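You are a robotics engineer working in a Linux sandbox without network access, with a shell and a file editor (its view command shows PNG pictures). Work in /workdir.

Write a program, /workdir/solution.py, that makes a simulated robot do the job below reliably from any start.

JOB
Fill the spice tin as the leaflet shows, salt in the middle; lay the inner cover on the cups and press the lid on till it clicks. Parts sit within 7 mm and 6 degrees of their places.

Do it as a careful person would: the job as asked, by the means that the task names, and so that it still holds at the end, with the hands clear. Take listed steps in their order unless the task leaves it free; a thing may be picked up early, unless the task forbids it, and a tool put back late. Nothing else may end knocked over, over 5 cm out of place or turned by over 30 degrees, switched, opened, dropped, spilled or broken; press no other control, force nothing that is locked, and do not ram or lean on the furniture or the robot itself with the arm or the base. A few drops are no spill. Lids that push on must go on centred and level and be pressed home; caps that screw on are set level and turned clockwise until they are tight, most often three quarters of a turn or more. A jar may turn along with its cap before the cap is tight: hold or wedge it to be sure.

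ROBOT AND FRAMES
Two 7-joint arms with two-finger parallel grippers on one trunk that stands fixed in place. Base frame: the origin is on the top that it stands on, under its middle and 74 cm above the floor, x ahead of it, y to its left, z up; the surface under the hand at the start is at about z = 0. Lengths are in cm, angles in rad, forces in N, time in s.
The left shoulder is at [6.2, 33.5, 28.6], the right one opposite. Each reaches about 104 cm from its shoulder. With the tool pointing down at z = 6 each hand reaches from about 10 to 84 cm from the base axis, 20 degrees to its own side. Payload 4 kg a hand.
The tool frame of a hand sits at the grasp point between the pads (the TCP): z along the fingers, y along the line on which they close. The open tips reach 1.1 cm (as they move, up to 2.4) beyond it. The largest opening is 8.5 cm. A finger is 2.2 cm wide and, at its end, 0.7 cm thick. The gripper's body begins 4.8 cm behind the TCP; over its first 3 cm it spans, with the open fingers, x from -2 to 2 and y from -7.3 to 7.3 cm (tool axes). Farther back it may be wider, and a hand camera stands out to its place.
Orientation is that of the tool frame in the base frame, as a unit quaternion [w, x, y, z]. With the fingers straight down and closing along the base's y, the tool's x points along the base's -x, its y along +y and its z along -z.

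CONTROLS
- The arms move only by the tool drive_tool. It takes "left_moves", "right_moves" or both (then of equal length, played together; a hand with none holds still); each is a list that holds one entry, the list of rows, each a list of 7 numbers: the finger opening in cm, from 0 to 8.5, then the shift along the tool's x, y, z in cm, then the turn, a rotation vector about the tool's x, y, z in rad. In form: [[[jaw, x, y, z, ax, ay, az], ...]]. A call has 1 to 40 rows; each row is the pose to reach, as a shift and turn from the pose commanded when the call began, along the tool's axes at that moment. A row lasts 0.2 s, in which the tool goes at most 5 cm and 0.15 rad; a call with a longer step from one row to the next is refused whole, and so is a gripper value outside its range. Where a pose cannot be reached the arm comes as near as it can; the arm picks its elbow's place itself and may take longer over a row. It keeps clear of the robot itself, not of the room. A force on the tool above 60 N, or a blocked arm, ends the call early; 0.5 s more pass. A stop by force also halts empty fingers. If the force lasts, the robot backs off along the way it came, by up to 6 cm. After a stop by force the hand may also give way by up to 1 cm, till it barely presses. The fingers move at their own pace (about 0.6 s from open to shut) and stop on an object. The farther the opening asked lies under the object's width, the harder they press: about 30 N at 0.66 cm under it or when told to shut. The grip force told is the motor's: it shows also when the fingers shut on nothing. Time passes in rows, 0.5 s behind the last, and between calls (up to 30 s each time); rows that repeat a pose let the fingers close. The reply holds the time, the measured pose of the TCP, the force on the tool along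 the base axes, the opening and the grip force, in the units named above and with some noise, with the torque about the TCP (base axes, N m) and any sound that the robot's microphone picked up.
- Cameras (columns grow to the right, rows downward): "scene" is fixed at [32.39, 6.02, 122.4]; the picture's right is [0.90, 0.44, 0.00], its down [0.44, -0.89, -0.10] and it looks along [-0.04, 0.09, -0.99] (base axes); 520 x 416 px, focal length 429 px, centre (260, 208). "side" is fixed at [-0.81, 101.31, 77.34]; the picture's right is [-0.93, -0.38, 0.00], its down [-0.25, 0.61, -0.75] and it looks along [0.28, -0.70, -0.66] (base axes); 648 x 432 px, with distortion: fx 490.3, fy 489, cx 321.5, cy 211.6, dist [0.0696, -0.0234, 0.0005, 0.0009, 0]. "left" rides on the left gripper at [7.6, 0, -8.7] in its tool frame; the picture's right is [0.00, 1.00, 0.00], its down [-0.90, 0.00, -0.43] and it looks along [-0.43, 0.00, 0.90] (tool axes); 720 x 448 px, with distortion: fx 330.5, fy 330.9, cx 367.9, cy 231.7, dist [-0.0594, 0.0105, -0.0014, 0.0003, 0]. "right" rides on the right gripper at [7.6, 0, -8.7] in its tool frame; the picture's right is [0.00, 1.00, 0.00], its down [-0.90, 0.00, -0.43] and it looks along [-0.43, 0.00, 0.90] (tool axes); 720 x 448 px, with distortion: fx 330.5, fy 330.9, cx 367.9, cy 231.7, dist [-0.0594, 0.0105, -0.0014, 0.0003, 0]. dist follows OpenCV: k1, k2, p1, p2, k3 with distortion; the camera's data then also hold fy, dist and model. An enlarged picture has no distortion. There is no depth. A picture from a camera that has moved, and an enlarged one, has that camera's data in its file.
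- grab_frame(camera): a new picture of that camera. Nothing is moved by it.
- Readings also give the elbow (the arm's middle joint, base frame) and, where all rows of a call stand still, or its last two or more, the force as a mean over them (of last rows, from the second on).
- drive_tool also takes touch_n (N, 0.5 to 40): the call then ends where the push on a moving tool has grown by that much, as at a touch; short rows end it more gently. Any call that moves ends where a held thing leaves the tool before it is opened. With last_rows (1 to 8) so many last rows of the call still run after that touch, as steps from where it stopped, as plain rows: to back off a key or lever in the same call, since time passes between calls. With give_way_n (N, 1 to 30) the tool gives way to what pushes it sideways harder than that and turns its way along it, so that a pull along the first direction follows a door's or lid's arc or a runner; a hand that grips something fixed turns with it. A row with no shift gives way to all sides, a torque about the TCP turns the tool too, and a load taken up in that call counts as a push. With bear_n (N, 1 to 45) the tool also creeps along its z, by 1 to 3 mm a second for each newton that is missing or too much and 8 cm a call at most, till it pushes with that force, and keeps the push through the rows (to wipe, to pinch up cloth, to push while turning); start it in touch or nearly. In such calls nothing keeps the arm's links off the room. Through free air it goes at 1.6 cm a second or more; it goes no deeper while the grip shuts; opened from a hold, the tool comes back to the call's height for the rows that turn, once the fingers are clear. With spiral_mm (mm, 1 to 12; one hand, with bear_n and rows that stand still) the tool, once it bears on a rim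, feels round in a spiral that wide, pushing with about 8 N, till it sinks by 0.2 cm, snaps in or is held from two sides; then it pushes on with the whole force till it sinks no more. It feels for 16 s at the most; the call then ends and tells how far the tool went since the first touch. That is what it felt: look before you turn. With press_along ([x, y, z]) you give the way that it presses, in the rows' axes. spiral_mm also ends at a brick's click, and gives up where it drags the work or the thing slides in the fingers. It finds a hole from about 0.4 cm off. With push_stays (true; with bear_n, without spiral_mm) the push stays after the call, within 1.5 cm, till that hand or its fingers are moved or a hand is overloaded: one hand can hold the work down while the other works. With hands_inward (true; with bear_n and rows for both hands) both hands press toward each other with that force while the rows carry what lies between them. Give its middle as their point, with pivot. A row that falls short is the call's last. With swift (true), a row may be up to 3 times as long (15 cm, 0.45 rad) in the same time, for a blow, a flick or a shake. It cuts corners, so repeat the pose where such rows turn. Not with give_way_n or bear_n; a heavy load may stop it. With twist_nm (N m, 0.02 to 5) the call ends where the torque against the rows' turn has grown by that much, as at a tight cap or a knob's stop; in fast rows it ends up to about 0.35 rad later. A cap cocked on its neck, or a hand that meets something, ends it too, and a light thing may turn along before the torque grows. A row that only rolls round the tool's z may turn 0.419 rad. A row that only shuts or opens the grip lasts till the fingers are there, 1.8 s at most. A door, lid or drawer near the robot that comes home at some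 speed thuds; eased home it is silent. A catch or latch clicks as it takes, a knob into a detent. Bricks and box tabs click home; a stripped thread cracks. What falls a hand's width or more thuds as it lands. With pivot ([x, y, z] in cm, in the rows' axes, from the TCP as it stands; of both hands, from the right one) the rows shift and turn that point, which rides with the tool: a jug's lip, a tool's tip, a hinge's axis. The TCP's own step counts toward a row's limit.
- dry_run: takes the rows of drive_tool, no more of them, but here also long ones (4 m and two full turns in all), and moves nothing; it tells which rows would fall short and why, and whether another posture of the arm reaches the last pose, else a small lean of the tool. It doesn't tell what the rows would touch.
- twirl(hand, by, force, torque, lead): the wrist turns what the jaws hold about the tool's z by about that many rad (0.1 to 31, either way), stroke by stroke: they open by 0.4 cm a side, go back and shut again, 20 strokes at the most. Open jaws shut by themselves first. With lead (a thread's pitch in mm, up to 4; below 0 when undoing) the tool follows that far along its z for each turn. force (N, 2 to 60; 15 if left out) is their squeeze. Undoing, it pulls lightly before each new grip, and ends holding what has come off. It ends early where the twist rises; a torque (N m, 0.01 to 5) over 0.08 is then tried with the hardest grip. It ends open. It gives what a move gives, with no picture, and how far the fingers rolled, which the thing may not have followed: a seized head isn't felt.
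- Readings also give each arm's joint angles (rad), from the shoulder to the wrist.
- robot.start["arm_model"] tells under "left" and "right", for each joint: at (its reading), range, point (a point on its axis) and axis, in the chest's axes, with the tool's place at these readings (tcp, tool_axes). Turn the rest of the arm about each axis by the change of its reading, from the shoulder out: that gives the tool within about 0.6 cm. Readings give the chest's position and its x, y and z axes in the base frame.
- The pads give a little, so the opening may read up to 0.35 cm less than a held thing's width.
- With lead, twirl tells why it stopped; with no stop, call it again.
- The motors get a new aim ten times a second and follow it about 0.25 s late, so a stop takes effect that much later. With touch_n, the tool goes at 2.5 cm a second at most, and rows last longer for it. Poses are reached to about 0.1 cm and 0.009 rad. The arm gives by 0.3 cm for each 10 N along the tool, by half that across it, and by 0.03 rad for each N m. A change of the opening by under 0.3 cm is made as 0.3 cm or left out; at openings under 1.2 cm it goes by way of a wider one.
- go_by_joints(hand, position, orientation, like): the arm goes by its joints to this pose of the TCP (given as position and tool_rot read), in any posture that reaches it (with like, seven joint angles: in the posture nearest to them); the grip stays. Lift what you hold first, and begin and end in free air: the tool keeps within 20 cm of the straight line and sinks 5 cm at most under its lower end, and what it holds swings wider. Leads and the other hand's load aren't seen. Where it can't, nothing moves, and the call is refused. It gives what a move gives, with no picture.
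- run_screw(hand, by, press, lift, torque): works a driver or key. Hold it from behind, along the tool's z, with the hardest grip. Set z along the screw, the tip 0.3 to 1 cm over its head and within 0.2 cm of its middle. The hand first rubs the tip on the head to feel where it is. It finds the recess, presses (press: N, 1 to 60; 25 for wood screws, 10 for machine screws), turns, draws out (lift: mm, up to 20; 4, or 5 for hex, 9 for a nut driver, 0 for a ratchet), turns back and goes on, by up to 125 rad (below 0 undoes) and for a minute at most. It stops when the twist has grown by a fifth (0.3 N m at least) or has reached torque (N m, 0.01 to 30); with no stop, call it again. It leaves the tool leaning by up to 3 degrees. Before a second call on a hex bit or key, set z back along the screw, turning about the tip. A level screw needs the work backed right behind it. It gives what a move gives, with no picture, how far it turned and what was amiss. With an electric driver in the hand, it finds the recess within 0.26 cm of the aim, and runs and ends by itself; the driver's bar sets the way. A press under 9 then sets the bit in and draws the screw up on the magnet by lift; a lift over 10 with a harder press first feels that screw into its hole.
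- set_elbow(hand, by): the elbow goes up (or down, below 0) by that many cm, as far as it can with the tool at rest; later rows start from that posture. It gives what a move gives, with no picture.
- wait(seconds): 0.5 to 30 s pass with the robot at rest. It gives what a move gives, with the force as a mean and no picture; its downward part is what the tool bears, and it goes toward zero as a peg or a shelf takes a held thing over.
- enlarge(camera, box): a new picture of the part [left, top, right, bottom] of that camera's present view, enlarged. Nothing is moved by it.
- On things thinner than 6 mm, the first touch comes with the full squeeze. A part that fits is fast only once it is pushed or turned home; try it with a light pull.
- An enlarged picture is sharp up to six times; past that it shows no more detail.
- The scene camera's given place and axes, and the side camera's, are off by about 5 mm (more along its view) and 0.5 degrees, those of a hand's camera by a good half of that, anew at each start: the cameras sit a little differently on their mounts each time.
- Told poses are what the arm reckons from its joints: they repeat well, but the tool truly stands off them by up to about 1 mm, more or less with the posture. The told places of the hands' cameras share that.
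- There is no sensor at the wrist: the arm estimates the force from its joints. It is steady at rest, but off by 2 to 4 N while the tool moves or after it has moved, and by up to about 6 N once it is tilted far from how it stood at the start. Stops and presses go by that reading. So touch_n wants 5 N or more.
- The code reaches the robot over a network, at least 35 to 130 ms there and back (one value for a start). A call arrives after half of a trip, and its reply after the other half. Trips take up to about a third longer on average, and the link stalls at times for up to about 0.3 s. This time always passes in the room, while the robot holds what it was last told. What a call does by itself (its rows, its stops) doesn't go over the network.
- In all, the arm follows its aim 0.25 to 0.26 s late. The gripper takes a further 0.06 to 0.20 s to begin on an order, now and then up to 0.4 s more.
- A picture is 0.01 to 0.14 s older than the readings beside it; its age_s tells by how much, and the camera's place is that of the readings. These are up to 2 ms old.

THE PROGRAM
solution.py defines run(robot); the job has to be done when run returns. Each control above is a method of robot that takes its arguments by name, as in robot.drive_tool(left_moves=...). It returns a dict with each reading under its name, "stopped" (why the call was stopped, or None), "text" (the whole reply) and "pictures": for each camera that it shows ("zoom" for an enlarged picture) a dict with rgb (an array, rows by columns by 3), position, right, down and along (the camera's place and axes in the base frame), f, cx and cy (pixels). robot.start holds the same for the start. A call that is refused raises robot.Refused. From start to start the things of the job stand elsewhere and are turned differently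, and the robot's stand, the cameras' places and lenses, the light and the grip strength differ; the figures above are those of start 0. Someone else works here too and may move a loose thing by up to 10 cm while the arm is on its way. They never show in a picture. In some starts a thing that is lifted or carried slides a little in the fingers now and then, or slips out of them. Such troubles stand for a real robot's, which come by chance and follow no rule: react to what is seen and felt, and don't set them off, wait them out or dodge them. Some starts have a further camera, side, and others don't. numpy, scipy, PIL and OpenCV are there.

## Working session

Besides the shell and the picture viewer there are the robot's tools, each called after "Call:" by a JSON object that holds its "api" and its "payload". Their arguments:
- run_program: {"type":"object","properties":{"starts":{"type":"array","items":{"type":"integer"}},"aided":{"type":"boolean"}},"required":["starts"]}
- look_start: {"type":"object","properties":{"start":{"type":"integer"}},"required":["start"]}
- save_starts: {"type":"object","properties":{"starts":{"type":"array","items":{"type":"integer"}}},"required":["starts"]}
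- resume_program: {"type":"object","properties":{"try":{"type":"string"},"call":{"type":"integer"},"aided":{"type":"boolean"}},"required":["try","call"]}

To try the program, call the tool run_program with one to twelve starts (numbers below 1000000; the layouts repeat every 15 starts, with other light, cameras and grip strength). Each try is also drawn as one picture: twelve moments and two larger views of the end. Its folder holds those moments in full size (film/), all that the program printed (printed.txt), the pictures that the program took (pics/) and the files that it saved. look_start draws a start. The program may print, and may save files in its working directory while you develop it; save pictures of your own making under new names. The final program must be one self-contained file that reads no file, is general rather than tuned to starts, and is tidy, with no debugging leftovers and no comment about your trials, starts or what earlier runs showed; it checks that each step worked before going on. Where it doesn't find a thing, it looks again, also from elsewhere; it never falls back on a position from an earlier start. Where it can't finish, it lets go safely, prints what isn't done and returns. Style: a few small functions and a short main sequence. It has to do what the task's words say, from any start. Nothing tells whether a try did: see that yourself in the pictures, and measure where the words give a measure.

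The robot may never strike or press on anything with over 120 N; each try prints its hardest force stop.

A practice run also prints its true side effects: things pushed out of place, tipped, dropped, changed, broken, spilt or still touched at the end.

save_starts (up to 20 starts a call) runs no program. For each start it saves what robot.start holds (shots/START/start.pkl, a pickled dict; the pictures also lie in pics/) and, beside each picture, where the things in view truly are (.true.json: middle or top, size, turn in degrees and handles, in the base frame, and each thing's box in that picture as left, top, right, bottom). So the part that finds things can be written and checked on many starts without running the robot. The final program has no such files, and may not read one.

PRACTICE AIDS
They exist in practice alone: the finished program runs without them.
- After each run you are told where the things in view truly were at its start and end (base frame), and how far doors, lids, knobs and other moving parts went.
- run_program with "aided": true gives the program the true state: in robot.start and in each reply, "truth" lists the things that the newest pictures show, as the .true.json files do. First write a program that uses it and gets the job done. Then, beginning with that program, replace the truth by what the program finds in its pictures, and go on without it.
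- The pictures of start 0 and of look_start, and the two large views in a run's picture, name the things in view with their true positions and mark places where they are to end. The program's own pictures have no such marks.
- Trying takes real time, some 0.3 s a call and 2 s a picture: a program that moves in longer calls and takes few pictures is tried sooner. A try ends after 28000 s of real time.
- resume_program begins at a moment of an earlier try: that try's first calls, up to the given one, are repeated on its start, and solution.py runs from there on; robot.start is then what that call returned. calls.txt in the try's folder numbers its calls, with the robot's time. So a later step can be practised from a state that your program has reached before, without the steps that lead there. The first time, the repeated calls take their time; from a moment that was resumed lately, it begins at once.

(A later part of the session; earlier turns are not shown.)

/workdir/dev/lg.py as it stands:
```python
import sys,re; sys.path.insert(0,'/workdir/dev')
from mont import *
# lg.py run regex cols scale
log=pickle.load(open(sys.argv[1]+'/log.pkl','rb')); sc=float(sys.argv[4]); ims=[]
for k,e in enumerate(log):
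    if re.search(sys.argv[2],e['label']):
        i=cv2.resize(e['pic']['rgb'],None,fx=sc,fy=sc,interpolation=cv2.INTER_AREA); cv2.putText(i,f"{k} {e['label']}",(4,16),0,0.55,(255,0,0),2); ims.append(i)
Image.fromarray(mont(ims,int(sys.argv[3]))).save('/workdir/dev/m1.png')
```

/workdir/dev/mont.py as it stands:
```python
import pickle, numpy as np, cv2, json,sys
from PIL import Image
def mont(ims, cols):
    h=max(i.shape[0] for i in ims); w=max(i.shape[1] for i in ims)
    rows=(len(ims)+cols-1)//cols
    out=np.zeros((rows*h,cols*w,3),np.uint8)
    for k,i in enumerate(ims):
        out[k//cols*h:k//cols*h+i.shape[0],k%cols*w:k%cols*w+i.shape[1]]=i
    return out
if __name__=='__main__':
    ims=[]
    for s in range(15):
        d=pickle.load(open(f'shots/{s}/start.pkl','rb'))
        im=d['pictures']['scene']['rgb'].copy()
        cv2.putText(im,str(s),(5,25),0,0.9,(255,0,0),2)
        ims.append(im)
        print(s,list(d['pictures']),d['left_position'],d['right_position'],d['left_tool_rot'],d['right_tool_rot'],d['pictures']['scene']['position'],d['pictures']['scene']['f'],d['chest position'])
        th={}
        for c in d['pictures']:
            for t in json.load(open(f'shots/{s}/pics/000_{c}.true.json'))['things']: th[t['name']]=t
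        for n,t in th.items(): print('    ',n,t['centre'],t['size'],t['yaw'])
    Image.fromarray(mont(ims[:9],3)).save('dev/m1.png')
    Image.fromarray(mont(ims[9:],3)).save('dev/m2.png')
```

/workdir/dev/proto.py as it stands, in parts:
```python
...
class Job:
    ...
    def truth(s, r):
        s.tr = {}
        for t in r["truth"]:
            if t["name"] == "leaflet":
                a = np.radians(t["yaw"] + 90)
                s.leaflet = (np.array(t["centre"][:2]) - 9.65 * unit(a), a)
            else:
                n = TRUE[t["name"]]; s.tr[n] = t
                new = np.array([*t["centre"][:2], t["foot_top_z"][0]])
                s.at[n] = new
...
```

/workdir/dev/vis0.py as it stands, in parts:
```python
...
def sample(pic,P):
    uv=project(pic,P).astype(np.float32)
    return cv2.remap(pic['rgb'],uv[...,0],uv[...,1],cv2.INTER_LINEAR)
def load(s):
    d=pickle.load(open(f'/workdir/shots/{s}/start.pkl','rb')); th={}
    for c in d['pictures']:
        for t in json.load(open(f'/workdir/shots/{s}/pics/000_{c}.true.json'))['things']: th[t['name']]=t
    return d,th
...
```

Call:
{"api": "run_program", "payload": {"starts": [2,3,11,7,8,9], "aided": true}}

```text
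start 2: the program ran to its end; ended at 105 s after 70 calls; force stops 0; side effects: none; picture: runs/009_start2/film.png
truly, at the start (base frame, cm): spice tin middle [30.9, 19.6, 3.7], turned -97.0 degrees; salt cup middle [14.9, 45.2, 2.3], turned -92.0 degrees; turmeric cup middle [12.8, 11.3, 2.3], turned -114.0 degrees; chilli cup middle [34.4, 35.1, 2.3], turned -100.0 degrees; coriander cup middle [38.5, 3.1, 2.3], turned -101.0 degrees; mustard seed cup middle [39.2, 46.1, 2.3], turned -106.0 degrees; fennel cup middle [25.1, 36.0, 2.3], turned -70.0 degrees; cumin cup middle [16.5, -0.7, 2.3], turned -99.0 degrees; inner cover middle [20.9, 60.0, 1.0], turned -98.0 degrees; window lid middle [40.5, -19.8, 1.9], turned -98.0 degrees; leaflet middle [57.4, 31.7, 13.3], turned -97.0 degrees
truly, at the end (base frame, cm): spice tin middle [30.9, 19.6, 3.7], turned -97.0 degrees; salt cup middle [14.9, 45.2, 2.3], turned -92.0 degrees; turmeric cup middle [12.8, 11.3, 2.3], turned -114.0 degrees; chilli cup middle [34.3, 35.0, 2.3], turned -100.0 degrees; coriander cup middle [29.4, 0.6, 2.3], turned -107.0 degrees; mustard seed cup middle [39.2, 46.1, 2.3], turned -106.0 degrees; fennel cup middle [25.1, 36.0, 2.3], turned -70.0 degrees; cumin cup middle [16.4, -0.7, 2.3], turned -99.0 degrees; inner cover middle [20.9, 60.0, 1.0], turned -98.0 degrees; window lid middle [40.5, -19.8, 1.9], turned -98.0 degrees
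 ]
   78.4 left [-0.33 60.24 24.    1.8  -0.  ] w 7.52 gf 0.0 F [ 0.5  1.  -1.1] q [-0.1 -0.4  1.4  2.1  0.4  1.1 -0.5] 
grip cumin right [16.5  -0.7   2.8   1.31  0.  ]  1.1
   82.5 right [16.51 -0.71 14.52  1.31  0.  ] w 7.52 gf 0.2 F [ 1.7 -1.6  3.2] q [ 1.2  0.3 -0.1  2.1  0.1  0.7  0. ] 
   see over cumin [16.5, -0.7, 2.3] tilt 0 tin [30.9 19.6  0. ]
   84.5 right [16.45 -0.7   8.8   1.31  0.  ] w 7.52 gf 0.0 F [ 1.9 -0.6  3.1] q [ 1.2  0.4 -0.1  2.2  0.1  0.5 -0. ] 
   see near cumin [16.5, -0.7, 2.3] tilt 0 tin [30.9 19.6  0. ]
   86.8 right [16.62 -0.68  2.77  1.31 -0.  ] w 7.52 gf 0.1 F [1.2 0.3 2.2] q [ 1.2  0.6 -0.1  2.2  0.1  0.3 -0.1] 
   88.4 right [16.62 -0.68  2.8   1.31 -0.  ] w 5.68 gf 20.7 F [1.6 0.2 2.6] q [ 1.2  0.6 -0.1  2.2  0.1  0.3 -0.1] 
   see gripped cumin [16.6, -0.7, 2.3] tilt 0 tin [30.9 19.6  0. ]
   91.0 right [16.45 -0.67 14.57  1.31 -0.  ] w 5.68 gf 21.3 F [ 0.8 -2.4  0.1] q [ 1.1  0.3 -0.1  2.1  0.1  0.7 -0. ] 
        load [-0.04 -0.04  0.57] tilt 0
   see lifted cumin [16.4, -0.7, 14.0] tilt 0 tin [30.9 19.6  0. ]
   92.5 right [16.43 -0.75 14.48  1.31 -0.  ] w 5.68 gf 20.8 F [ 1.4  0.3 -0.1] q [ 1.1  0.3 -0.1  2.1  0.1  0.7 -0. ] 
        load [-0.06 -0.02  0.58] tilt 0
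   93.9 right [16.45 -0.71 14.55  1.31 -0.  ] w 5.68 gf 21.0 F [ 2.  -0.3 -0.2] q [ 1.1  0.3 -0.2  2.1  0.1  0.7 -0. ] 
        load [-0.   -0.05  0.55] tilt 0
   95.4 right [16.48 -0.77 14.51  1.31 -0.  ] w 5.68 gf 20.3 F [ 2.2 -0.7  1.8] q [ 1.1  0.3 -0.2  2.1  0.1  0.7 -0. ] 
        load [-0.02  0.03  0.51] tilt 0
   see carried cumin [16.5, -0.7, 14.0] tilt 0 tin [30.9 19.6  0. ]
   97.8 right [16.43 -0.73  4.97  1.31  0.  ] w 5.68 gf 20.7 F [ 2.2 -0.1 -0.2] q [ 1.2  0.5 -0.1  2.2  0.1  0.4 -0.1] 
        load [ 0.02 -0.04  0.57] tilt 0
  100.6 right [16.41 -0.72  2.79  1.31  0.  ] w 5.68 gf 20.9 F [ 1.2 -0.4  2.6] q [ 1.2  0.6 -0.1  2.2  0.2  0.3 -0.1] ["stopped in row 11 (right hand): the force on the tool changed by as much as was asked; the commanded pose now lies on the row's line, as far along as "]
        load [ 0.02 -0.02  0.49] tilt 0
  102.3 right [16.41 -0.72  2.79  1.31  0.  ] w 7.55 gf 0.0 F [ 1.1 -0.3  2.1] q [ 1.2  0.6 -0.1  2.2  0.2  0.3 -0.1] 
        load [ 0.02 -0.02  0.49] tilt 0
   see released cumin [16.4, -0.7, 2.3] tilt 0 tin [30.9 19.6  0. ]
  104.8 right [16.46 -0.73 14.55  1.31 -0.  ] w 7.55 gf 0.1 F [ 2.  -1.   0.9] q [ 1.1  0.3 -0.2  2.1  0.1  0.7 -0. ] 
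   see left cumin [16.4, -0.7, 2.3] tilt 0 tin [30.9 19.6  0. ]

start 3: the program ran to its end; ended at 93 s after 64 calls; force stops 0; side effects: none; picture: runs/009_start3/film.png
truly, at the start (base frame, cm): spice tin middle [31.1, 19.9, 3.7], turned -83.0 degrees; salt cup middle [19.6, 42.9, 2.3], turned -85.0 degrees; turmeric cup middle [22.4, 4.2, 2.3], turned -75.0 degrees; chilli cup middle [33.6, 35.4, 2.3], turned -87.0 degrees; coriander cup middle [35.2, 4.5, 2.3], turned -97.0 degrees; mustard seed cup middle [29.0, 44.1, 2.3], turned -106.0 degrees; fennel cup middle [11.7, 23.6, 2.3], turned -92.0 degrees; cumin cup middle [13.1, 7.0, 2.3], turned -99.0 degrees; inner cover middle [28.2, 59.1, 1.0], turned -98.0 degrees; window lid middle [32.2, -19.4, 1.9], turned -96.0 degrees; leaflet middle [57.4, 29.5, 13.3], turned -81.0 degrees
truly, at the end (base frame, cm): spice tin middle [31.1, 19.9, 3.7], turned -83.0 degrees; salt cup middle [19.6, 42.9, 2.3], turned -85.0 degrees; turmeric cup middle [22.4, 4.2, 2.3], turned -75.0 degrees; chilli cup middle [33.7, 35.3, 2.3], turned -88.0 degrees; coriander cup middle [35.2, 4.6, 2.3], turned -96.0 degrees; mustard seed cup middle [29.0, 44.1, 2.3], turned -106.0 degrees; fennel cup middle [11.7, 23.6, 2.3], turned -92.0 degrees; cumin cup middle [13.2, 6.9, 2.3], turned -99.0 degrees; inner cover middle [28.2, 59.1, 1.0], turned -98.0 degrees; window lid middle [32.2, -19.4, 1.9], turned -96.0 degrees
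2  1.3   0.  ] w 7.56 gf 0.1 F [-0.3 -0.5  0.3] q [ 0.2  0.2  0.3  2.3 -0.1  0.7 -1.1] 
   see left chilli [33.7, 35.3, 2.3] tilt 0 tin [31.1 19.9  0. ]
grip cumin left [13.1   7.    2.8   5.76  0.  ]  1.2
   72.0 left [13.19  6.92 14.47 -0.52 -0.  ] w 7.56 gf 0.0 F [-1.6 -0.2 -0.8] q [ 0.9  0.2 -0.4  2.3  0.1  0.7 -0.9] 
   see over cumin [13.1, 7.0, 2.3] tilt 0 tin [31.1 19.9  0. ]
   73.8 left [13.06  7.    8.68 -0.52 -0.  ] w 7.56 gf 0.1 F [-1.1 -0.7  0.5] q [ 1.   0.4 -0.3  2.4  0.3  0.4 -1.1] 
   see near cumin [13.1, 7.0, 2.3] tilt 0 tin [31.1 19.9  0. ]
   75.8 left [13.04  7.02  2.87 -0.52  0.  ] w 7.56 gf 0.0 F [-0.6 -0.4  1.6] q [ 1.2  0.5 -0.1  2.4  0.4  0.2 -1.2] 
   77.4 left [13.04  7.02  2.9  -0.52  0.  ] w 5.68 gf 29.1 F [-0.7 -0.4  1.7] q [ 1.2  0.5 -0.1  2.4  0.4  0.2 -1.2] 
   see gripped cumin [13.1, 7.0, 2.3] tilt 0 tin [31.1 19.9  0. ]
   79.8 left [13.19  6.98 14.47 -0.52  0.  ] w 5.68 gf 29.1 F [-0.9 -0.5 -0.6] q [ 0.9  0.2 -0.4  2.3  0.1  0.7 -0.9] 
        load [0.14 0.01 0.67] tilt 0
   see lifted cumin [13.2, 6.9, 13.8] tilt 0 tin [31.1 19.9  0. ]
   81.2 left [13.18  6.95 14.49 -0.52 -0.  ] w 5.68 gf 28.7 F [ 1.3 -0.6 -0.5] q [ 0.9  0.2 -0.4  2.3  0.1  0.7 -0.9] 
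        load [ 0.13 -0.02  0.59] tilt 0
   82.5 left [13.14  6.96 14.43 -0.52 -0.  ] w 5.68 gf 28.2 F [ 1.4 -0.5 -0.6] q [ 0.9  0.2 -0.4  2.3  0.1  0.7 -0.9] 
        load [0.08 0.02 0.63] tilt 0
   83.9 left [13.15  7.   14.46 -0.52 -0.  ] w 5.68 gf 28.6 F [-0.2 -1.3 -2.3] q [ 0.9  0.2 -0.4  2.3  0.1  0.7 -0.9] 
        load [0.09 0.06 0.66] tilt 0
   see carried cumin [13.2, 6.9, 13.8] tilt 0 tin [31.1 19.9  0. ]
   86.1 left [13.16  7.03  4.97 -0.52  0.  ] w 5.68 gf 28.9 F [-0.4 -0.3  0.8] q [ 1.1  0.5 -0.2  2.4  0.4  0.3 -1.1] 
        load [0.05 0.   0.67] tilt 0
   88.8 left [13.14  7.    2.89 -0.52  0.  ] w 5.68 gf 28.9 F [-1.1 -0.9  0.9] q [ 1.2  0.5 -0.1  2.4  0.4  0.2 -1.2] ["stopped in row 11 (left hand): the force on the tool changed by as much as was asked; the commanded pose now lies on the row's line, as far along as t"]
        load [0.1  0.06 0.59] tilt 0
   90.3 left [13.15  7.    2.89 -0.52  0.  ] w 7.49 gf 0.1 F [-1.1 -1.2  0.7] q [ 1.2  0.5 -0.1  2.4  0.4  0.2 -1.2] 
        load [0.09 0.07 0.59] tilt 0
   see released cumin [13.2, 6.9, 2.3] tilt 0 tin [31.1 19.9  0. ]
   92.7 left [13.14  6.95 14.54 -0.52  0.  ] w 7.49 gf 0.1 F [-1.9 -0.3 -1.3] q [ 0.9  0.2 -0.4  2.3  0.1  0.7 -0.9] 
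   see left cumin [13.2, 6.9, 2.3] tilt 0 tin [31.1 19.9  0. ]

start 11: the program ran to its end; ended at 94 s after 64 calls; force stops 0; side effects: none; picture: runs/009_start11/film.png
truly, at the start (base frame, cm): spice tin middle [34.9, 20.8, 3.7], turned -87.0 degrees; salt cup middle [12.0, 41.6, 2.3], turned -87.0 degrees; turmeric cup middle [12.2, 15.2, 2.3], turned -101.0 degrees; chilli cup middle [39.4, 35.2, 2.3], turned -91.0 degrees; coriander cup middle [40.4, 5.7, 2.3], turned -127.0 degrees; mustard seed cup middle [29.5, 43.5, 2.3], turned -77.0 degrees; fennel cup middle [17.4, 30.5, 2.3], turned -107.0 degrees; cumin cup middle [18.0, -2.2, 2.3], turned -79.0 degrees; inner cover middle [30.4, 63.0, 1.0], turned -88.0 degrees; window lid middle [40.5, -14.0, 1.9], turned -106.0 degrees; leaflet middle [56.3, 20.9, 13.3], turned -90.0 degrees
truly, at the end (base frame, cm): spice tin middle [34.9, 20.8, 3.7], turned -87.0 degrees; salt cup middle [12.0, 41.6, 2.3], turned -87.0 degrees; turmeric cup middle [12.2, 15.2, 2.3], turned -101.0 degrees; chilli cup middle [39.4, 35.2, 2.3], turned -90.0 degrees; coriander cup middle [40.4, 5.6, 2.3], turned -127.0 degrees; mustard seed cup middle [29.5, 43.5, 2.3], turned -77.0 degrees; fennel cup middle [17.4, 30.5, 2.3], turned -107.0 degrees; cumin cup middle [18.0, -2.1, 2.3], turned -79.0 degrees; inner cover middle [30.4, 63.0, 1.0], turned -88.0 degrees; window lid middle [40.5, -14.0, 1.9], turned -106.0 degrees; leaflet middle [56.3, 20.9, 13.3], turned -90.0 degrees
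 0 tin [34.9 20.8  0. ]
   68.9 left [ 3.74 60.92 24.2   1.65  0.  ] w 7.55 gf 0.1 F [-0.2  0.   0.1] q [-0.6 -0.   1.   2.1  0.   1.1  0. ] 
grip cumin right [18.   -2.2   2.8   1.31  0.  ]  1.1
   72.6 right [17.92 -2.2  14.44  1.31  0.  ] w 7.51 gf 0.1 F [-1.5  0.8  0.1] q [ 1.2  0.3 -0.   2.1  0.   0.7  0.1] 
   see over cumin [18.0, -2.2, 2.3] tilt 0 tin [34.9 20.8  0. ]
   74.4 right [18.04 -2.21  8.8   1.31 -0.  ] w 7.51 gf 0.1 F [0.5 0.9 2.2] q [ 1.2  0.4 -0.   2.2  0.   0.5  0.1] 
   see near cumin [18.0, -2.2, 2.3] tilt 0 tin [34.9 20.8  0. ]
   76.6 right [18.04 -2.22  2.8   1.32  0.  ] w 7.51 gf 0.1 F [-0.6 -0.6 -0.1] q [ 1.2  0.6 -0.   2.2  0.   0.3  0.1] 
   78.2 right [18.04 -2.23  2.88  1.31  0.  ] w 5.68 gf 23.1 F [0.2 1.1 0.9] q [ 1.2  0.6 -0.   2.2  0.   0.3  0.1] 
   see gripped cumin [18.0, -2.2, 2.3] tilt 0 tin [34.9 20.8  0. ]
   80.6 right [17.97 -2.14 14.54  1.32  0.  ] w 5.68 gf 22.9 F [-1.6  1.7  0.7] q [ 1.2  0.3 -0.1  2.1  0.   0.7  0.1] 
        load [0.05 0.02 0.64] tilt 1
   see lifted cumin [18.0, -2.1, 13.9] tilt 1 tin [34.9 20.8  0. ]
   82.0 right [17.96 -2.13 14.53  1.32  0.  ] w 5.68 gf 22.5 F [-0.6  3.5 -0.4] q [ 1.2  0.3 -0.1  2.1  0.   0.7  0.1] 
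        load [0.04 0.03 0.63] tilt 1
   83.5 right [17.95 -2.18 14.44  1.32  0.  ] w 5.68 gf 22.7 F [-1.  -0.6  0.4] q [ 1.2  0.3 -0.   2.1  0.   0.7  0.1] 
        load [0.09 0.03 0.64] tilt 1
   84.9 right [17.97 -2.16 14.46  1.32  0.  ] w 5.68 gf 22.7 F [-1.2  2.  -0.1] q [ 1.2  0.3 -0.   2.1  0.   0.7  0.1] 
        load [0.07 0.01 0.66] tilt 1
   see carried cumin [18.0, -2.1, 13.8] tilt 1 tin [34.9 20.8  0. ]
   87.1 right [17.98 -2.15  4.97  1.32  0.  ] w 5.68 gf 22.6 F [-0.2  1.6  1.3] q [ 1.2  0.5 -0.   2.2  0.   0.4  0.1] 
        load [0.05 0.01 0.67] tilt 0
   89.8 right [17.96 -2.21  2.9   1.32  0.  ] w 5.68 gf 22.7 F [-1.5  0.6  2.3] q [ 1.2  0.6 -0.   2.2  0.   0.3  0.1] ["stopped in row 11 (right hand): the force on the tool changed by as much as was asked; the commanded pose now lies on the row's line, as far along as "]
        load [0.02 0.04 0.6 ] tilt 0
   91.2 right [17.96 -2.2   2.89  1.32  0.  ] w 7.48 gf 0.1 F [-1.5  1.1  1.9] q [ 1.2  0.6 -0.   2.2  0.   0.3  0.1] 
        load [0.11 0.01 0.59] tilt 0
   see released cumin [18.0, -2.1, 2.3] tilt 0 tin [34.9 20.8  0. ]
   93.6 right [17.96 -2.15 14.56  1.32  0.  ] w 7.48 gf 0.0 F [-0.9 -1.1 -0.8] q [ 1.1  0.3 -0.1  2.1  0.   0.7  0.1] 
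   see left cumin [18.0, -2.1, 2.3] tilt 0 tin [34.9 20.8  0. ]

start 7: the program ran to its end; ended at 93 s after 64 calls; force stops 0; side effects: none; picture: runs/009_start7/film.png
truly, at the start (base frame, cm): spice tin middle [33.4, 20.0, 3.7], turned -92.0 degrees; salt cup middle [14.8, 44.2, 2.3], turned -69.0 degrees; turmeric cup middle [17.6, 10.9, 2.3], turned -114.0 degrees; chilli cup middle [35.7, 34.4, 2.3], turned -84.0 degrees; coriander cup middle [33.2, 3.3, 2.3], turned -83.0 degrees; mustard seed cup middle [23.9, 44.0, 2.3], turned -106.0 degrees; fennel cup middle [17.3, 23.0, 2.3], turned -73.0 degrees; cumin cup middle [16.2, 0.9, 2.3], turned -84.0 degrees; inner cover middle [38.0, 60.5, 1.0], turned -101.0 degrees; window lid middle [34.2, -22.4, 1.9], turned -123.0 degrees; leaflet middle [60.9, 21.7, 13.3], turned -95.0 degrees
truly, at the end (base frame, cm): spice tin middle [33.4, 20.0, 3.7], turned -92.0 degrees; salt cup middle [14.8, 44.2, 2.3], turned -69.0 degrees; turmeric cup middle [17.6, 10.9, 2.3], turned -114.0 degrees; chilli cup middle [35.8, 34.6, 2.3], turned -85.0 degrees; coriander cup middle [33.2, 3.3, 2.3], turned -82.0 degrees; mustard seed cup middle [23.9, 44.0, 2.3], turned -106.0 degrees; fennel cup middle [17.3, 23.0, 2.3], turned -73.0 degrees; cumin cup middle [16.3, 0.8, 2.3], turned -84.0 degrees; inner cover middle [38.0, 60.5, 1.0], turned -101.0 degrees; window lid middle [34.2, -22.4, 1.9], turned -123.0 degrees
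5  1.05  0.  ] w 7.52 gf 0.0 F [-1.5 -0.4  1.2] q [ 0.6  0.3  0.8  2.2 -0.3  0.7 -0.6] 
   see left chilli [35.8, 34.6, 2.3] tilt 0 tin [33.4 20.   0. ]
grip cumin left [16.2   0.9   2.8   4.97  0.  ]  1.0
   71.6 left [16.09  0.92 14.49 -1.31  0.  ] w 7.52 gf 0.0 F [ 0.  -0.3  2.7] q [ 1.3  0.3  0.1  2.1 -0.   0.7  0.1] 
   see over cumin [16.2, 0.9, 2.3] tilt 0 tin [33.4 20.   0. ]
   73.5 left [16.23  0.96  8.78 -1.31 -0.  ] w 7.52 gf 0.0 F [-0.1  0.6  0.1] q [ 1.3  0.4  0.1  2.2 -0.1  0.5  0.1] 
   see near cumin [16.2, 0.9, 2.3] tilt 0 tin [33.4 20.   0. ]
   75.7 left [16.16  0.91  2.78 -1.31 -0.  ] w 7.52 gf 0.0 F [-0.2 -0.3  1.7] q [ 1.3  0.6  0.   2.2 -0.1  0.3  0.1] 
   77.3 left [16.17  0.9   2.8  -1.31 -0.  ] w 5.62 gf 23.7 F [ 0.3 -0.4  1.6] q [ 1.3  0.6  0.   2.2 -0.1  0.3  0.1] 
   see gripped cumin [16.2, 0.9, 2.3] tilt 0 tin [33.4 20.   0. ]
   79.8 left [16.21  0.83 14.5  -1.31  0.  ] w 5.62 gf 23.4 F [ 0.2 -0.8  0.6] q [ 1.3  0.3  0.1  2.1 -0.1  0.7  0.1] 
        load [0.03 0.02 0.6 ] tilt 1
   see lifted cumin [16.2, 0.8, 13.9] tilt 1 tin [33.4 20.   0. ]
   81.3 left [16.21  0.83 14.51 -1.31  0.  ] w 5.62 gf 23.8 F [-0.1  0.   0.6] q [ 1.3  0.3  0.1  2.1 -0.1  0.7  0.1] 
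        load [0.03 0.02 0.51] tilt 1
   82.7 left [16.22  0.77 14.56 -1.31  0.  ] w 5.62 gf 24.0 F [ 0.3 -0.4  0.4] q [ 1.3  0.3  0.1  2.1 -0.   0.7  0.1] 
        load [-0.03  0.01  0.56] tilt 1
   84.1 left [16.21  0.86 14.57 -1.31  0.  ] w 5.62 gf 23.7 F [-0.3 -0.3  0.3] q [ 1.3  0.3  0.1  2.1 -0.   0.7  0.1] 
        load [0.06 0.02 0.57] tilt 0
   see carried cumin [16.2, 0.8, 14.0] tilt 1 tin [33.4 20.   0. ]
   86.4 left [16.27  0.82  4.88 -1.31  0.  ] w 5.62 gf 23.8 F [-0.8 -0.4  0.4] q [ 1.3  0.5  0.1  2.2 -0.1  0.4  0.1] 
        load [ 0.03 -0.02  0.58] tilt 1
   89.2 left [16.31  0.81  2.8  -1.31  0.  ] w 5.62 gf 23.7 F [ 0.6 -0.4  2.4] q [ 1.3  0.6  0.1  2.2 -0.1  0.3  0.2] ["stopped in row 11 (left hand): the force on the tool changed by as much as was asked; the commanded pose now lies on the row's line, as far along as t"]
        load [0.01 0.01 0.5 ] tilt 0
   90.6 left [16.31  0.81  2.8  -1.31  0.  ] w 7.56 gf 0.1 F [ 0.8 -0.5  1.8] q [ 1.3  0.6  0.1  2.2 -0.1  0.3  0.2] 
        load [0.01 0.01 0.5 ] tilt 0
   see released cumin [16.3, 0.8, 2.3] tilt 0 tin [33.4 20.   0. ]
   93.1 left [16.32  0.84 14.58 -1.31  0.  ] w 7.56 gf 0.0 F [0.2 0.5 1.4] q [ 1.3  0.3  0.1  2.1 -0.   0.7  0.1] 
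   see left cumin [16.3, 0.8, 2.3] tilt 0 tin [33.4 20.   0. ]

start 8: the program ran to its end; ended at 98 s after 65 calls; force stops 0; side effects: none; picture: runs/009_start8/film.png
truly, at the start (base frame, cm): spice tin middle [31.2, 19.4, 3.7], turned -91.0 degrees; salt cup middle [21.8, 46.0, 2.3], turned -54.0 degrees; turmeric cup middle [12.3, 15.5, 2.3], turned -102.0 degrees; chilli cup middle [38.7, 39.0, 2.3], turned -86.0 degrees; coriander cup middle [32.6, 3.7, 2.3], turned -87.0 degrees; mustard seed cup middle [34.0, 46.8, 2.3], turned -95.0 degrees; fennel cup middle [18.6, 34.0, 2.3], turned -87.0 degrees; cumin cup middle [17.1, -2.3, 2.3], turned -127.0 degrees; inner cover middle [41.0, 60.8, 1.0], turned -85.0 degrees; window lid middle [41.7, -15.8, 1.9], turned -86.0 degrees; leaflet middle [54.1, 22.9, 13.3], turned -92.0 degrees
truly, at the end (base frame, cm): spice tin middle [31.2, 19.4, 3.7], turned -91.0 degrees; salt cup middle [21.8, 46.0, 2.3], turned -54.0 degrees; turmeric cup middle [12.3, 15.5, 2.3], turned -102.0 degrees; chilli cup middle [38.7, 39.0, 2.3], turned -86.0 degrees; coriander cup middle [32.7, 3.8, 2.3], turned -87.0 degrees; mustard seed cup middle [34.0, 46.8, 2.3], turned -95.0 degrees; fennel cup middle [18.6, 34.0, 2.3], turned -87.0 degrees; cumin cup middle [17.1, -2.4, 2.3], turned -127.0 degrees; inner cover middle [41.0, 60.8, 1.0], turned -85.0 degrees; window lid middle [41.7, -15.8, 1.9], turned -86.0 degrees; leaflet middle [54.1, 22.9, 13.3], turned -92.0 degrees
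 0. ]
   72.6 left [ 3.69 60.73 24.02  1.66  0.01] w 7.47 gf 0.1 F [0.4 0.3 0.3] q [-1.2  0.   0.4  2.1 -0.   1.1  0. ] 
grip cumin right [17.1  -2.3   2.8   1.31  0.  ]  1.0
   76.5 right [17.04 -2.28 14.43  1.31  0.  ] w 7.53 gf 0.1 F [-0.4  1.3  0.1] q [ 1.2  0.3 -0.1  2.1  0.   0.7  0.1] 
   see over cumin [17.1, -2.3, 2.3] tilt 0 tin [31.2 19.4  0. ]
   78.4 right [17.19 -2.36  8.81  1.3  -0.  ] w 7.53 gf 0.0 F [-0.1  0.1  1.7] q [ 1.2  0.4 -0.1  2.2  0.   0.5  0. ] 
   see near cumin [17.1, -2.3, 2.3] tilt 0 tin [31.2 19.4  0. ]
   80.7 right [17.08 -2.24  2.82  1.31 -0.  ] w 7.53 gf 0.2 F [0.  1.2 1.5] q [ 1.2  0.6 -0.   2.3  0.1  0.3  0. ] 
   82.1 right [17.09 -2.22  2.83  1.31 -0.  ] w 5.67 gf 39.5 F [-0.1  1.2  1.6] q [ 1.2  0.6 -0.   2.3  0.1  0.3  0. ] 
   see gripped cumin [17.1, -2.3, 2.3] tilt 0 tin [31.2 19.4  0. ]
   84.7 right [17.08 -2.29 14.48  1.31  0.  ] w 5.67 gf 39.8 F [-1.6  0.8  0.4] q [ 1.1  0.3 -0.1  2.1  0.   0.7  0.1] 
        load [-0.    0.02  0.58] tilt 1
   see lifted cumin [17.1, -2.3, 13.9] tilt 1 tin [31.2 19.4  0. ]
   86.2 right [17.15 -2.33 14.45  1.31  0.  ] w 5.67 gf 39.7 F [1.3 0.6 1.5] q [ 1.1  0.3 -0.1  2.1  0.   0.7  0.1] 
        load [-0.08 -0.03  0.55] tilt 1
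   87.6 right [17.13 -2.32 14.55  1.31  0.  ] w 5.67 gf 39.4 F [-1.4  1.2  0.7] q [ 1.1  0.3 -0.1  2.1  0.   0.7  0.1] 
        load [-0.08 -0.01  0.55] tilt 1
   89.0 right [17.13 -2.28 14.55  1.31  0.  ] w 5.67 gf 39.2 F [-0.1  1.   1.3] q [ 1.1  0.3 -0.1  2.1  0.   0.7  0. ] 
        load [-0.03 -0.02  0.55] tilt 1
   see carried cumin [17.1, -2.3, 13.9] tilt 1 tin [31.2 19.4  0. ]
   91.3 right [17.16 -2.32  4.88  1.31  0.  ] w 5.67 gf 39.1 F [ 0.5 -0.3  0.9] q [ 1.2  0.5 -0.1  2.2  0.1  0.4 -0. ] 
        load [-0.09 -0.04  0.58] tilt 1
   94.3 right [17.13 -2.37  2.85  1.31  0.  ] w 5.67 gf 39.5 F [-0.4 -0.3  1.3] q [ 1.2  0.6 -0.1  2.2  0.1  0.3  0. ] ["stopped in row 12 (right hand): the force on the tool changed by as much as was asked; the commanded pose now lies on the row's line, as far along as "]
        load [-0.04 -0.02  0.55] tilt 1
   95.7 right [17.13 -2.37  2.85  1.31  0.  ] w 7.47 gf 0.3 F [-0.4  0.2  0.6] q [ 1.2  0.6 -0.1  2.2  0.1  0.3  0. ] 
        load [-0.04 -0.02  0.55] tilt 0
   see released cumin [17.1, -2.4, 2.3] tilt 0 tin [31.2 19.4  0. ]
   98.2 right [17.12 -2.28 14.53  1.31  0.  ] w 7.47 gf 0.0 F [-0.1 -0.1  0.8] q [ 1.1  0.3 -0.1  2.1  0.1  0.7  0. ] 
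   see left cumin [17.1, -2.4, 2.3] tilt 0 tin [31.2 19.4  0. ]

start 9: the program ran to its end; ended at 92 s after 63 calls; force stops 0; side effects: none; picture: runs/009_start9/film.png
truly, at the start (base frame, cm): spice tin middle [31.6, 19.6, 3.7], turned -92.0 degrees; salt cup middle [13.6, 44.0, 2.3], turned -95.0 degrees; turmeric cup middle [13.2, 13.5, 2.3], turned -119.0 degrees; chilli cup middle [31.9, 34.7, 2.3], turned -115.0 degrees; coriander cup middle [34.3, 4.2, 2.3], turned -76.0 degrees; mustard seed cup middle [37.0, 45.3, 2.3], turned -65.0 degrees; fennel cup middle [15.6, 24.0, 2.3], turned -109.0 degrees; cumin cup middle [18.5, -4.0, 2.3], turned -87.0 degrees; inner cover middle [20.7, 60.4, 1.0], turned -89.0 degrees; window lid middle [29.7, -21.7, 1.9], turned -93.0 degrees; leaflet middle [57.6, 30.8, 13.3], turned -78.0 degrees
truly, at the end (base frame, cm): spice tin middle [31.6, 19.6, 3.7], turned -92.0 degrees; salt cup middle [13.6, 44.0, 2.3], turned -95.0 degrees; turmeric cup middle [13.2, 13.5, 2.3], turned -119.0 degrees; chilli cup middle [32.0, 34.7, 2.3], turned -116.0 degrees; coriander cup middle [33.2, 4.2, 2.3], turned -84.0 degrees; mustard seed cup middle [37.0, 45.3, 2.3], turned -65.0 degrees; fennel cup middle [15.6, 24.0, 2.3], turned -109.0 degrees; cumin cup middle [18.6, -4.0, 2.3], turned -88.0 degrees; inner cover middle [20.7, 60.4, 1.0], turned -89.0 degrees; window lid middle [29.7, -21.7, 1.9], turned -93.0 degrees
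tin [31.6 19.6  0. ]
   66.2 left [ 3.69 60.83 23.94  1.65  0.  ] w 7.48 gf 0.1 F [-0.5  0.2 -0.9] q [-0.2 -0.1  1.4  2.1  0.1  1.  -0. ] 
grip cumin right [18.5  -4.    2.8   1.05  0.  ]  1.0
   69.8 right [18.52 -3.93 14.55  1.04 -0.  ] w 7.52 gf 0.2 F [ 1.9  0.1 -0.4] q [ 1.1  0.3 -0.1  2.2  0.   0.7 -0.1] 
   see over cumin [18.5, -4.0, 2.3] tilt 0 tin [31.6 19.6  0. ]
   71.6 right [18.53 -4.06  8.81  1.05  0.  ] w 7.52 gf 0.0 F [ 1.6 -0.6  0.4] q [ 1.1  0.4 -0.   2.2  0.   0.5 -0.2] 
   see near cumin [18.5, -4.0, 2.3] tilt 0 tin [31.6 19.6  0. ]
   73.9 right [18.43 -3.96  2.8   1.05 -0.  ] w 7.52 gf 0.0 F [-0.1  0.8  2.4] q [ 1.1  0.6 -0.   2.3  0.   0.3 -0.1] 
   75.5 right [18.43 -3.96  2.81  1.05 -0.  ] w 5.61 gf 40.9 F [0.8 1.3 2.2] q [ 1.1  0.6 -0.   2.3  0.   0.3 -0.1] 
   see gripped cumin [18.5, -4.0, 2.3] tilt 0 tin [31.6 19.6  0. ]
   78.0 right [18.56 -4.03 14.49  1.04 -0.  ] w 5.61 gf 41.0 F [ 0.5  0.3 -1. ] q [ 1.1  0.3 -0.1  2.2  0.   0.7 -0.1] 
        load [0.05 0.02 0.49] tilt 0
   see lifted cumin [18.6, -4.0, 14.0] tilt 0 tin [31.6 19.6  0. ]
   79.5 right [18.52 -4.05 14.46  1.04 -0.  ] w 5.61 gf 41.2 F [-0.2  1.  -1.2] q [ 1.1  0.3 -0.1  2.2  0.   0.7 -0.1] 
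        load [ 0.03 -0.04  0.56] tilt 0
   80.9 right [18.56 -4.05 14.46  1.04 -0.  ] w 5.61 gf 40.5 F [ 1.2  1.7 -0.6] q [ 1.1  0.3 -0.1  2.2  0.   0.7 -0.1] 
        load [0.06 0.01 0.56] tilt 0
   82.3 right [18.56 -4.05 14.52  1.04 -0.  ] w 5.61 gf 40.5 F [1.1 1.  0.2] q [ 1.1  0.3 -0.1  2.2  0.   0.7 -0.1] 
        load [0.06 0.01 0.52] tilt 0
   see carried cumin [18.6, -4.0, 14.0] tilt 0 tin [31.6 19.6  0. ]
   84.6 right [18.54 -4.1   4.89  1.04 -0.  ] w 5.61 gf 40.6 F [-0.5  1.3 -0.2] q [ 1.1  0.5 -0.   2.3  0.   0.4 -0.1] 
        load [0.03 0.05 0.59] tilt 0
   87.5 right [18.56 -4.04  2.82  1.04 -0.  ] w 5.61 gf 40.2 F [ 0.5 -0.2  0.7] q [ 1.2  0.6 -0.   2.3  0.   0.3 -0.1] ["stopped in row 12 (right hand): the force on the tool changed by as much as was asked; the commanded pose now lies on the row's line, as far along as "]
        load [0.05 0.01 0.52] tilt 0
   89.1 right [18.56 -4.04  2.82  1.04 -0.  ] w 7.48 gf 0.1 F [ 0.4 -0.2  0.2] q [ 1.2  0.6 -0.   2.3  0.   0.3 -0.1] 
        load [0.05 0.01 0.52] tilt 0
   see released cumin [18.6, -4.0, 2.3] tilt 0 tin [31.6 19.6  0. ]
   91.6 right [18.52 -4.02 14.49  1.04 -0.  ] w 7.48 gf 0.0 F [-0.3  1.6  1. ] q [ 1.1  0.3 -0.   2.2  0.   0.7 -0.1] 
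   see left cumin [18.6, -4.0, 2.3] tilt 0 tin [31.6 19.6  0. ]
```

```bash
cd /workdir && for s in 2 3 11 7 8 9; do echo "=== $s"; grep -n -B3 -A3 -E "left the tool" runs/009_start$s/printed.txt | cut -c1-200 | sed 's/ q \[[^]]*\]//'; grep MOVED runs/009_start$s/printed.txt; grep "load" runs/009_start$s/printed.txt | sed 's/.*load \[//; s/\].*//' | awk '{printf "%s ", $3} END {print ""}'; done
```

```text
=== 2
MOVED coriander [38.5  3.1  0. ] [29.3  0.7  0. ]
0.5 0.5 0.49 0.55 0.61 0.48 0.48 0.54 0.55 0.55 0.56 0.58 0.49 0.49 0.57 0.58 0.55 0.51 0.57 0.49 0.49 
=== 3
0.45 0.53 0.5 0.43 0.45 0.45 0.45 0.53 0.48 0.55 0.53 0.56 0.54 0.53 0.67 0.59 0.63 0.66 0.67 0.59 0.59 
=== 11
0.64 0.62 0.61 0.58 0.66 0.6 0.57 0.54 0.54 0.53 0.61 0.57 0.53 0.53 0.64 0.63 0.64 0.66 0.67 0.6 0.59 
=== 7
0.59 0.61 0.61 0.59 0.61 0.54 0.53 2.84 2.8 2.79 2.88 2.76 2.76 2.76 0.6 0.51 0.56 0.57 0.58 0.5 0.5 
=== 8
0.63 0.67 0.67 0.66 0.7 0.61 0.6 0.51 0.55 0.56 0.51 0.5 0.47 0.47 0.58 0.55 0.55 0.55 0.58 0.55 0.55 
=== 9
10-   23.5 left [34.34  4.18  2.74 -1.05 -0.  ] w 7.52 gf 0.1 F [-0.7 -1.   0.7] 
11-   25.0 left [34.32  4.21  2.87 -1.05 -0.  ] w 5.65 gf 41.0 F [-1.1 -1.3  0.5] 
12-   see gripped coriander [34.3, 4.2, 2.3] tilt 0 tin [31.6 19.6  0. ]
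13:   26.9 left [34.26  4.19  9.89 -1.04  0.  ] w 0.13 gf 0.0 F [-0.1  1.3 -0.9] ['stopped in row 6 (left hand): the held thing left the tool; the commanded pose
14-        load [-0.54  0.94  7.59] tilt 0
15-   see lifted coriander [33.2, 4.2, 2.3] tilt 0 tin [31.6 19.6  0. ]
16-   28.4 left [34.22  4.23  9.93 -1.04 -0.  ] w 0.0 gf 33.0 F [-0.6 -0.3  0.4] 
7.59 7.63 7.6 7.58 7.57 0.58 0.56 0.56 0.53 0.64 0.56 0.55 0.49 0.56 0.56 0.52 0.59 0.52 0.52 
```

```bash
cd /workdir && cp dev/proto.py solution.py; grep -h PLACED runs/007_start0/printed.txt runs/008_start*/printed.txt | tr '\n' ';'; echo; grep -h -A12 "see entering chilli" runs/007_start0/printed.txt runs/008_start1/printed.txt | cut -c1-170 | sed 's/ q \[[^]]*\]//'; python dev/lg.py runs/007_start0 "(cover|lid)" 5 0.5
```

```text
PLACED coriander [ 0.13 -0.03] 0.4 0;PLACED chilli [0.01 0.01] 0.4 0;PLACED turmeric [-0.02  0.15] 0.4 0;PLACED cumin [ 0.07 -0.07] 0.4 0;PLACED fennel [-0.01  0.09] 0.4 0;PLACED mustard [-0.08 -0.05] 0.4 0;PLACED salt [0. 0.] 0.4 0;PLACED coriander [-0.14  0.07] 0.4 0;PLACED chilli [0.11 0.04] 0.4 0;PLACED turmeric [-0.05  0.07] 0.4 0;PLACED cumin [ 0.04 -0.07] 0.4 0;PLACED fennel [-0.01 -0.04] 0.4 0;PLACED mustard [-0.05  0.03] 0.4 0;PLACED salt [ 0.3 -0.2] 0.4 0;PLACED coriander [0. 0.] 0.4 0;PLACED chilli [-0.1  0.1] 0.4 0;PLACED turmeric [-0.1 -0. ] 0.4 0;PLACED cumin [ 0. -0.] 0.4 0;PLACED fennel [0.  0.1] 0.4 0;PLACED coriander [ 0.05 -0.06] 0.4 0;PLACED chilli [-0.44 -0.14] 0.4 0;PLACED turmeric [0.01 0.03] 0.4 0;PLACED cumin [-0.05 -0.04] 0.4 0;PLACED fennel [ 0.04 -0.06] 0.4 0;PLACED coriander [-0.09  0.16] 0.4 0;PLACED chilli [ 0.06 -0.07] 0.4 0;PLACED turmeric [0.05 0.07] 0.4 0;PLACED cumin [-0.01 -0.06] 0.4 0;PLACED fennel [-0.06 -0.03] 0.4 0;PLACED mustard [ 0.05 -0.07] 0.4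 0;PLACED salt [0. 0.] 0.4 0;
   see entering chilli [33.7, 20.5, 7.6] tilt 0 tin [27.7 20.8  0. ]
   59.1 left [33.79 20.54 10.84 -0.05 -0.  ] w 5.67 gf 24.3 F [-0.3  1.3 -0.2]  
   62.2 left [33.78 20.52  7.09 -0.06 -0.  ] w 5.67 gf 24.0 F [-0.1  0.7  0.2]  
   63.8 left [33.77 20.53  7.09 -0.06 -0.  ] w 6.21 gf 0.1 F [-0.1  0.6  0.8]  
   see released chilli [33.8, 20.5, 2.7] tilt 0 tin [27.8 20.8  0. ]
   65.8 left [33.79 20.47 14.55 -0.06 -0.  ] w 6.21 gf 0.1 F [-0.5 -0.7 -2.5]  
   see left chilli [33.8, 20.5, 2.7] tilt 0 tin [27.8 20.8  0. ]
PLACED chilli [0.01 0.01] 0.4 0
grip turmeric left [22.4   4.3   5.3   4.97  0.  ]  1.1
   69.5 left [22.43  4.25 14.53 -1.31  0.  ] w 7.53 gf 0.1 F [-0.9  2.  -1.8]  
   see over turmeric [22.4, 4.3, 2.3] tilt 0 tin [27.8 20.8  0. ]
   71.4 left [ 2.242e+01  4.370e+00  8.830e+00 -1.310e+00 -1.000e-02] w 7.53 gf 0.1 F [-1.2 -0.8  0.1]  
   see near turmeric [22.4, 4.3, 2.3] tilt 0 tin [27.8 20.8  0. ]
--
   see entering chilli [36.9, 18.7, 7.7] tilt 0 tin [31.1 19.9  0. ]
   62.0 left [37.07 18.71 10.8  -0.19  0.01] w 5.66 gf 23.0 F [-0.7 -1.2  1.1] 
        load [-0.05  0.03  3.1 ] tilt 0
   65.2 left [37.06 18.83  7.08 -0.2  -0.  ] w 5.66 gf 23.8 F [ 0.5  0.8 -0.7] 
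        load [-0.07  0.04  3.08] tilt 0
   66.6 left [37.07 18.82  7.09 -0.2  -0.  ] w 6.19 gf 0.1 F [ 0.4  0.7 -0.2] 
        load [0.02 0.01 4.39] tilt 0
   see released chilli [37.1, 18.8, 2.7] tilt 0 tin [31.1 19.9  0. ]
   68.7 left [37.14 18.85 14.53 -0.2  -0.  ] w 6.19 gf 0.1 F [-0.4  0.7  0.7] 
   see left chilli [37.1, 18.8, 2.7] tilt 0 tin [31.1 19.9  0. ]
PLACED chilli [0.11 0.04] 0.4 0
   73.9 left [-0.53 60.09 24.15  1.8  -0.01] w 6.19 gf 0.2 F [0.6 0.4 1.2] 
grip turmeric right [14.4  17.3   5.3   1.05  0.  ]  1.7
```

View /workdir/dev/m1.png

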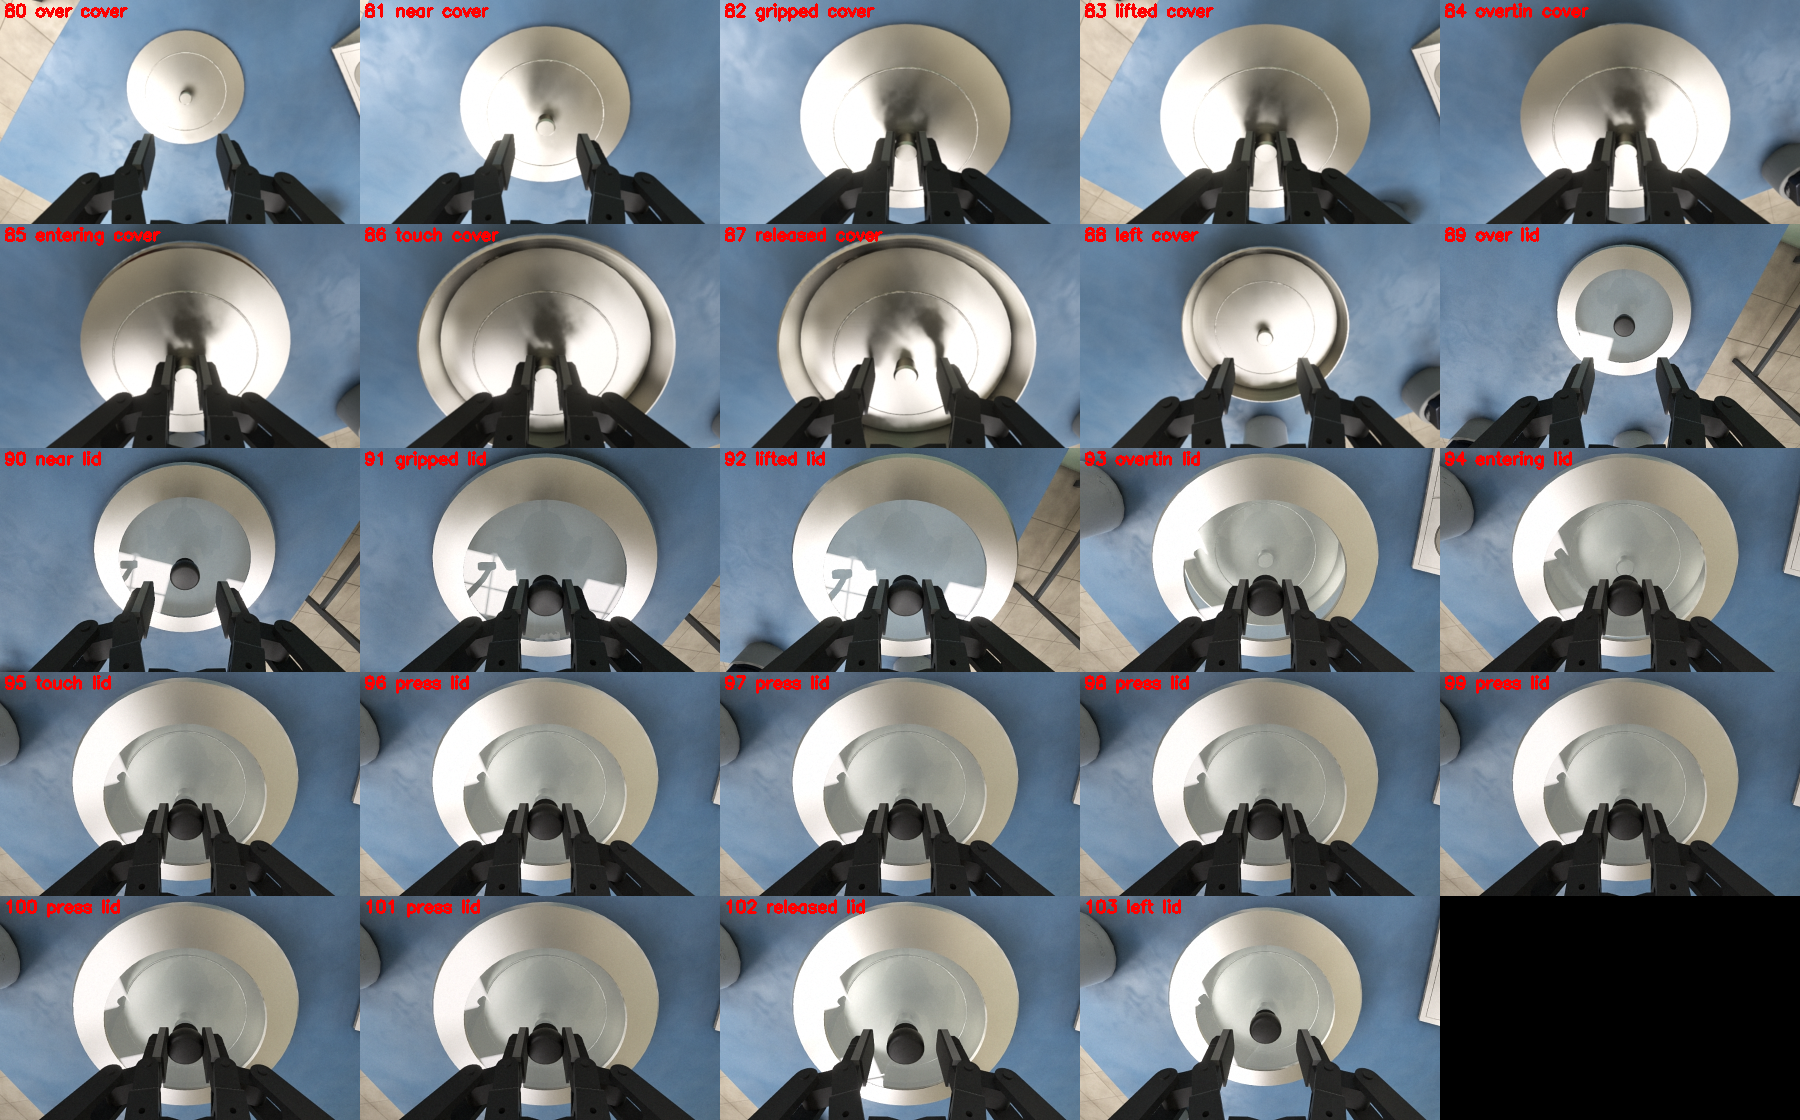

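```bash
cd /workdir/dev && cat > polar.py <<'E'
import pickle,sys,numpy as np,cv2
from vis0 import *
ims=[]
def unwrap(pic,c,r,sp=.8):
    a=np.linspace(0,2*np.pi,280); rr=r+np.linspace(sp,-sp,64)
    P=np.array(c)+rr[:,None,None]*np.stack([np.cos(a),np.sin(a),0*a],-1)[None]
    im=sample(pic,P); im[32,::6]=(255,0,255); return im
for run in ['007_start0','008_start1','008_start4','008_start5']:
    log=pickle.load(open(f'../runs/{run}/log.pkl','rb'))
    for e in log:
        w,n=e['label'].split()
        if (w,n) in [('near','coriander'),('near','fennel'),('near','salt'),('overtin','coriander'),('overtin','salt'),('overtin','cumin'),('left','coriander'),('left','turmeric'),('left','salt'),('left','mustard')] and n in e['truth']:
            t=e['truth'][n]
            if w=='left' and t['foot_top_z'][0]<.2: continue
            im=unwrap(e['pic'],[*t['centre'][:2],t['foot_top_z'][1]],2.85); cv2.putText(im,run[-1]+' '+e['label'],(2,10),0,.4,(255,0,0),1); ims.append(im)
        if (w,n) in [('overtin','coriander'),('overtin','mustard'),('left','chilli')]:
            t=e['truth']['tin']; im=unwrap(e['pic'],[*t['centre'][:2],7.4],9.15); cv2.putText(im,run[-1]+' tin '+e['label'],(2,10),0,.4,(255,0,0),1); ims.append(im)
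        if n in('lid','cover') and w in ('near','lifted','left'):
            t=e['truth'][n]; im=unwrap(e['pic'],[*t['centre'][:2],t['foot_top_z'][0]+{'lid':1.55,'cover':.2}[n]],{'lid':9.6,'cover':8.65}[n]); cv2.putText(im,run[-1]+' '+e['label'],(2,10),0,.4,(255,0,0),1); ims.append(im)
ims=[np.pad(i,((2,2),(2,2),(0,0))) for i in ims]
Image.fromarray(mont(ims,6)).save('m1.png')
E
python polar.py
```

```text
(no output)
```

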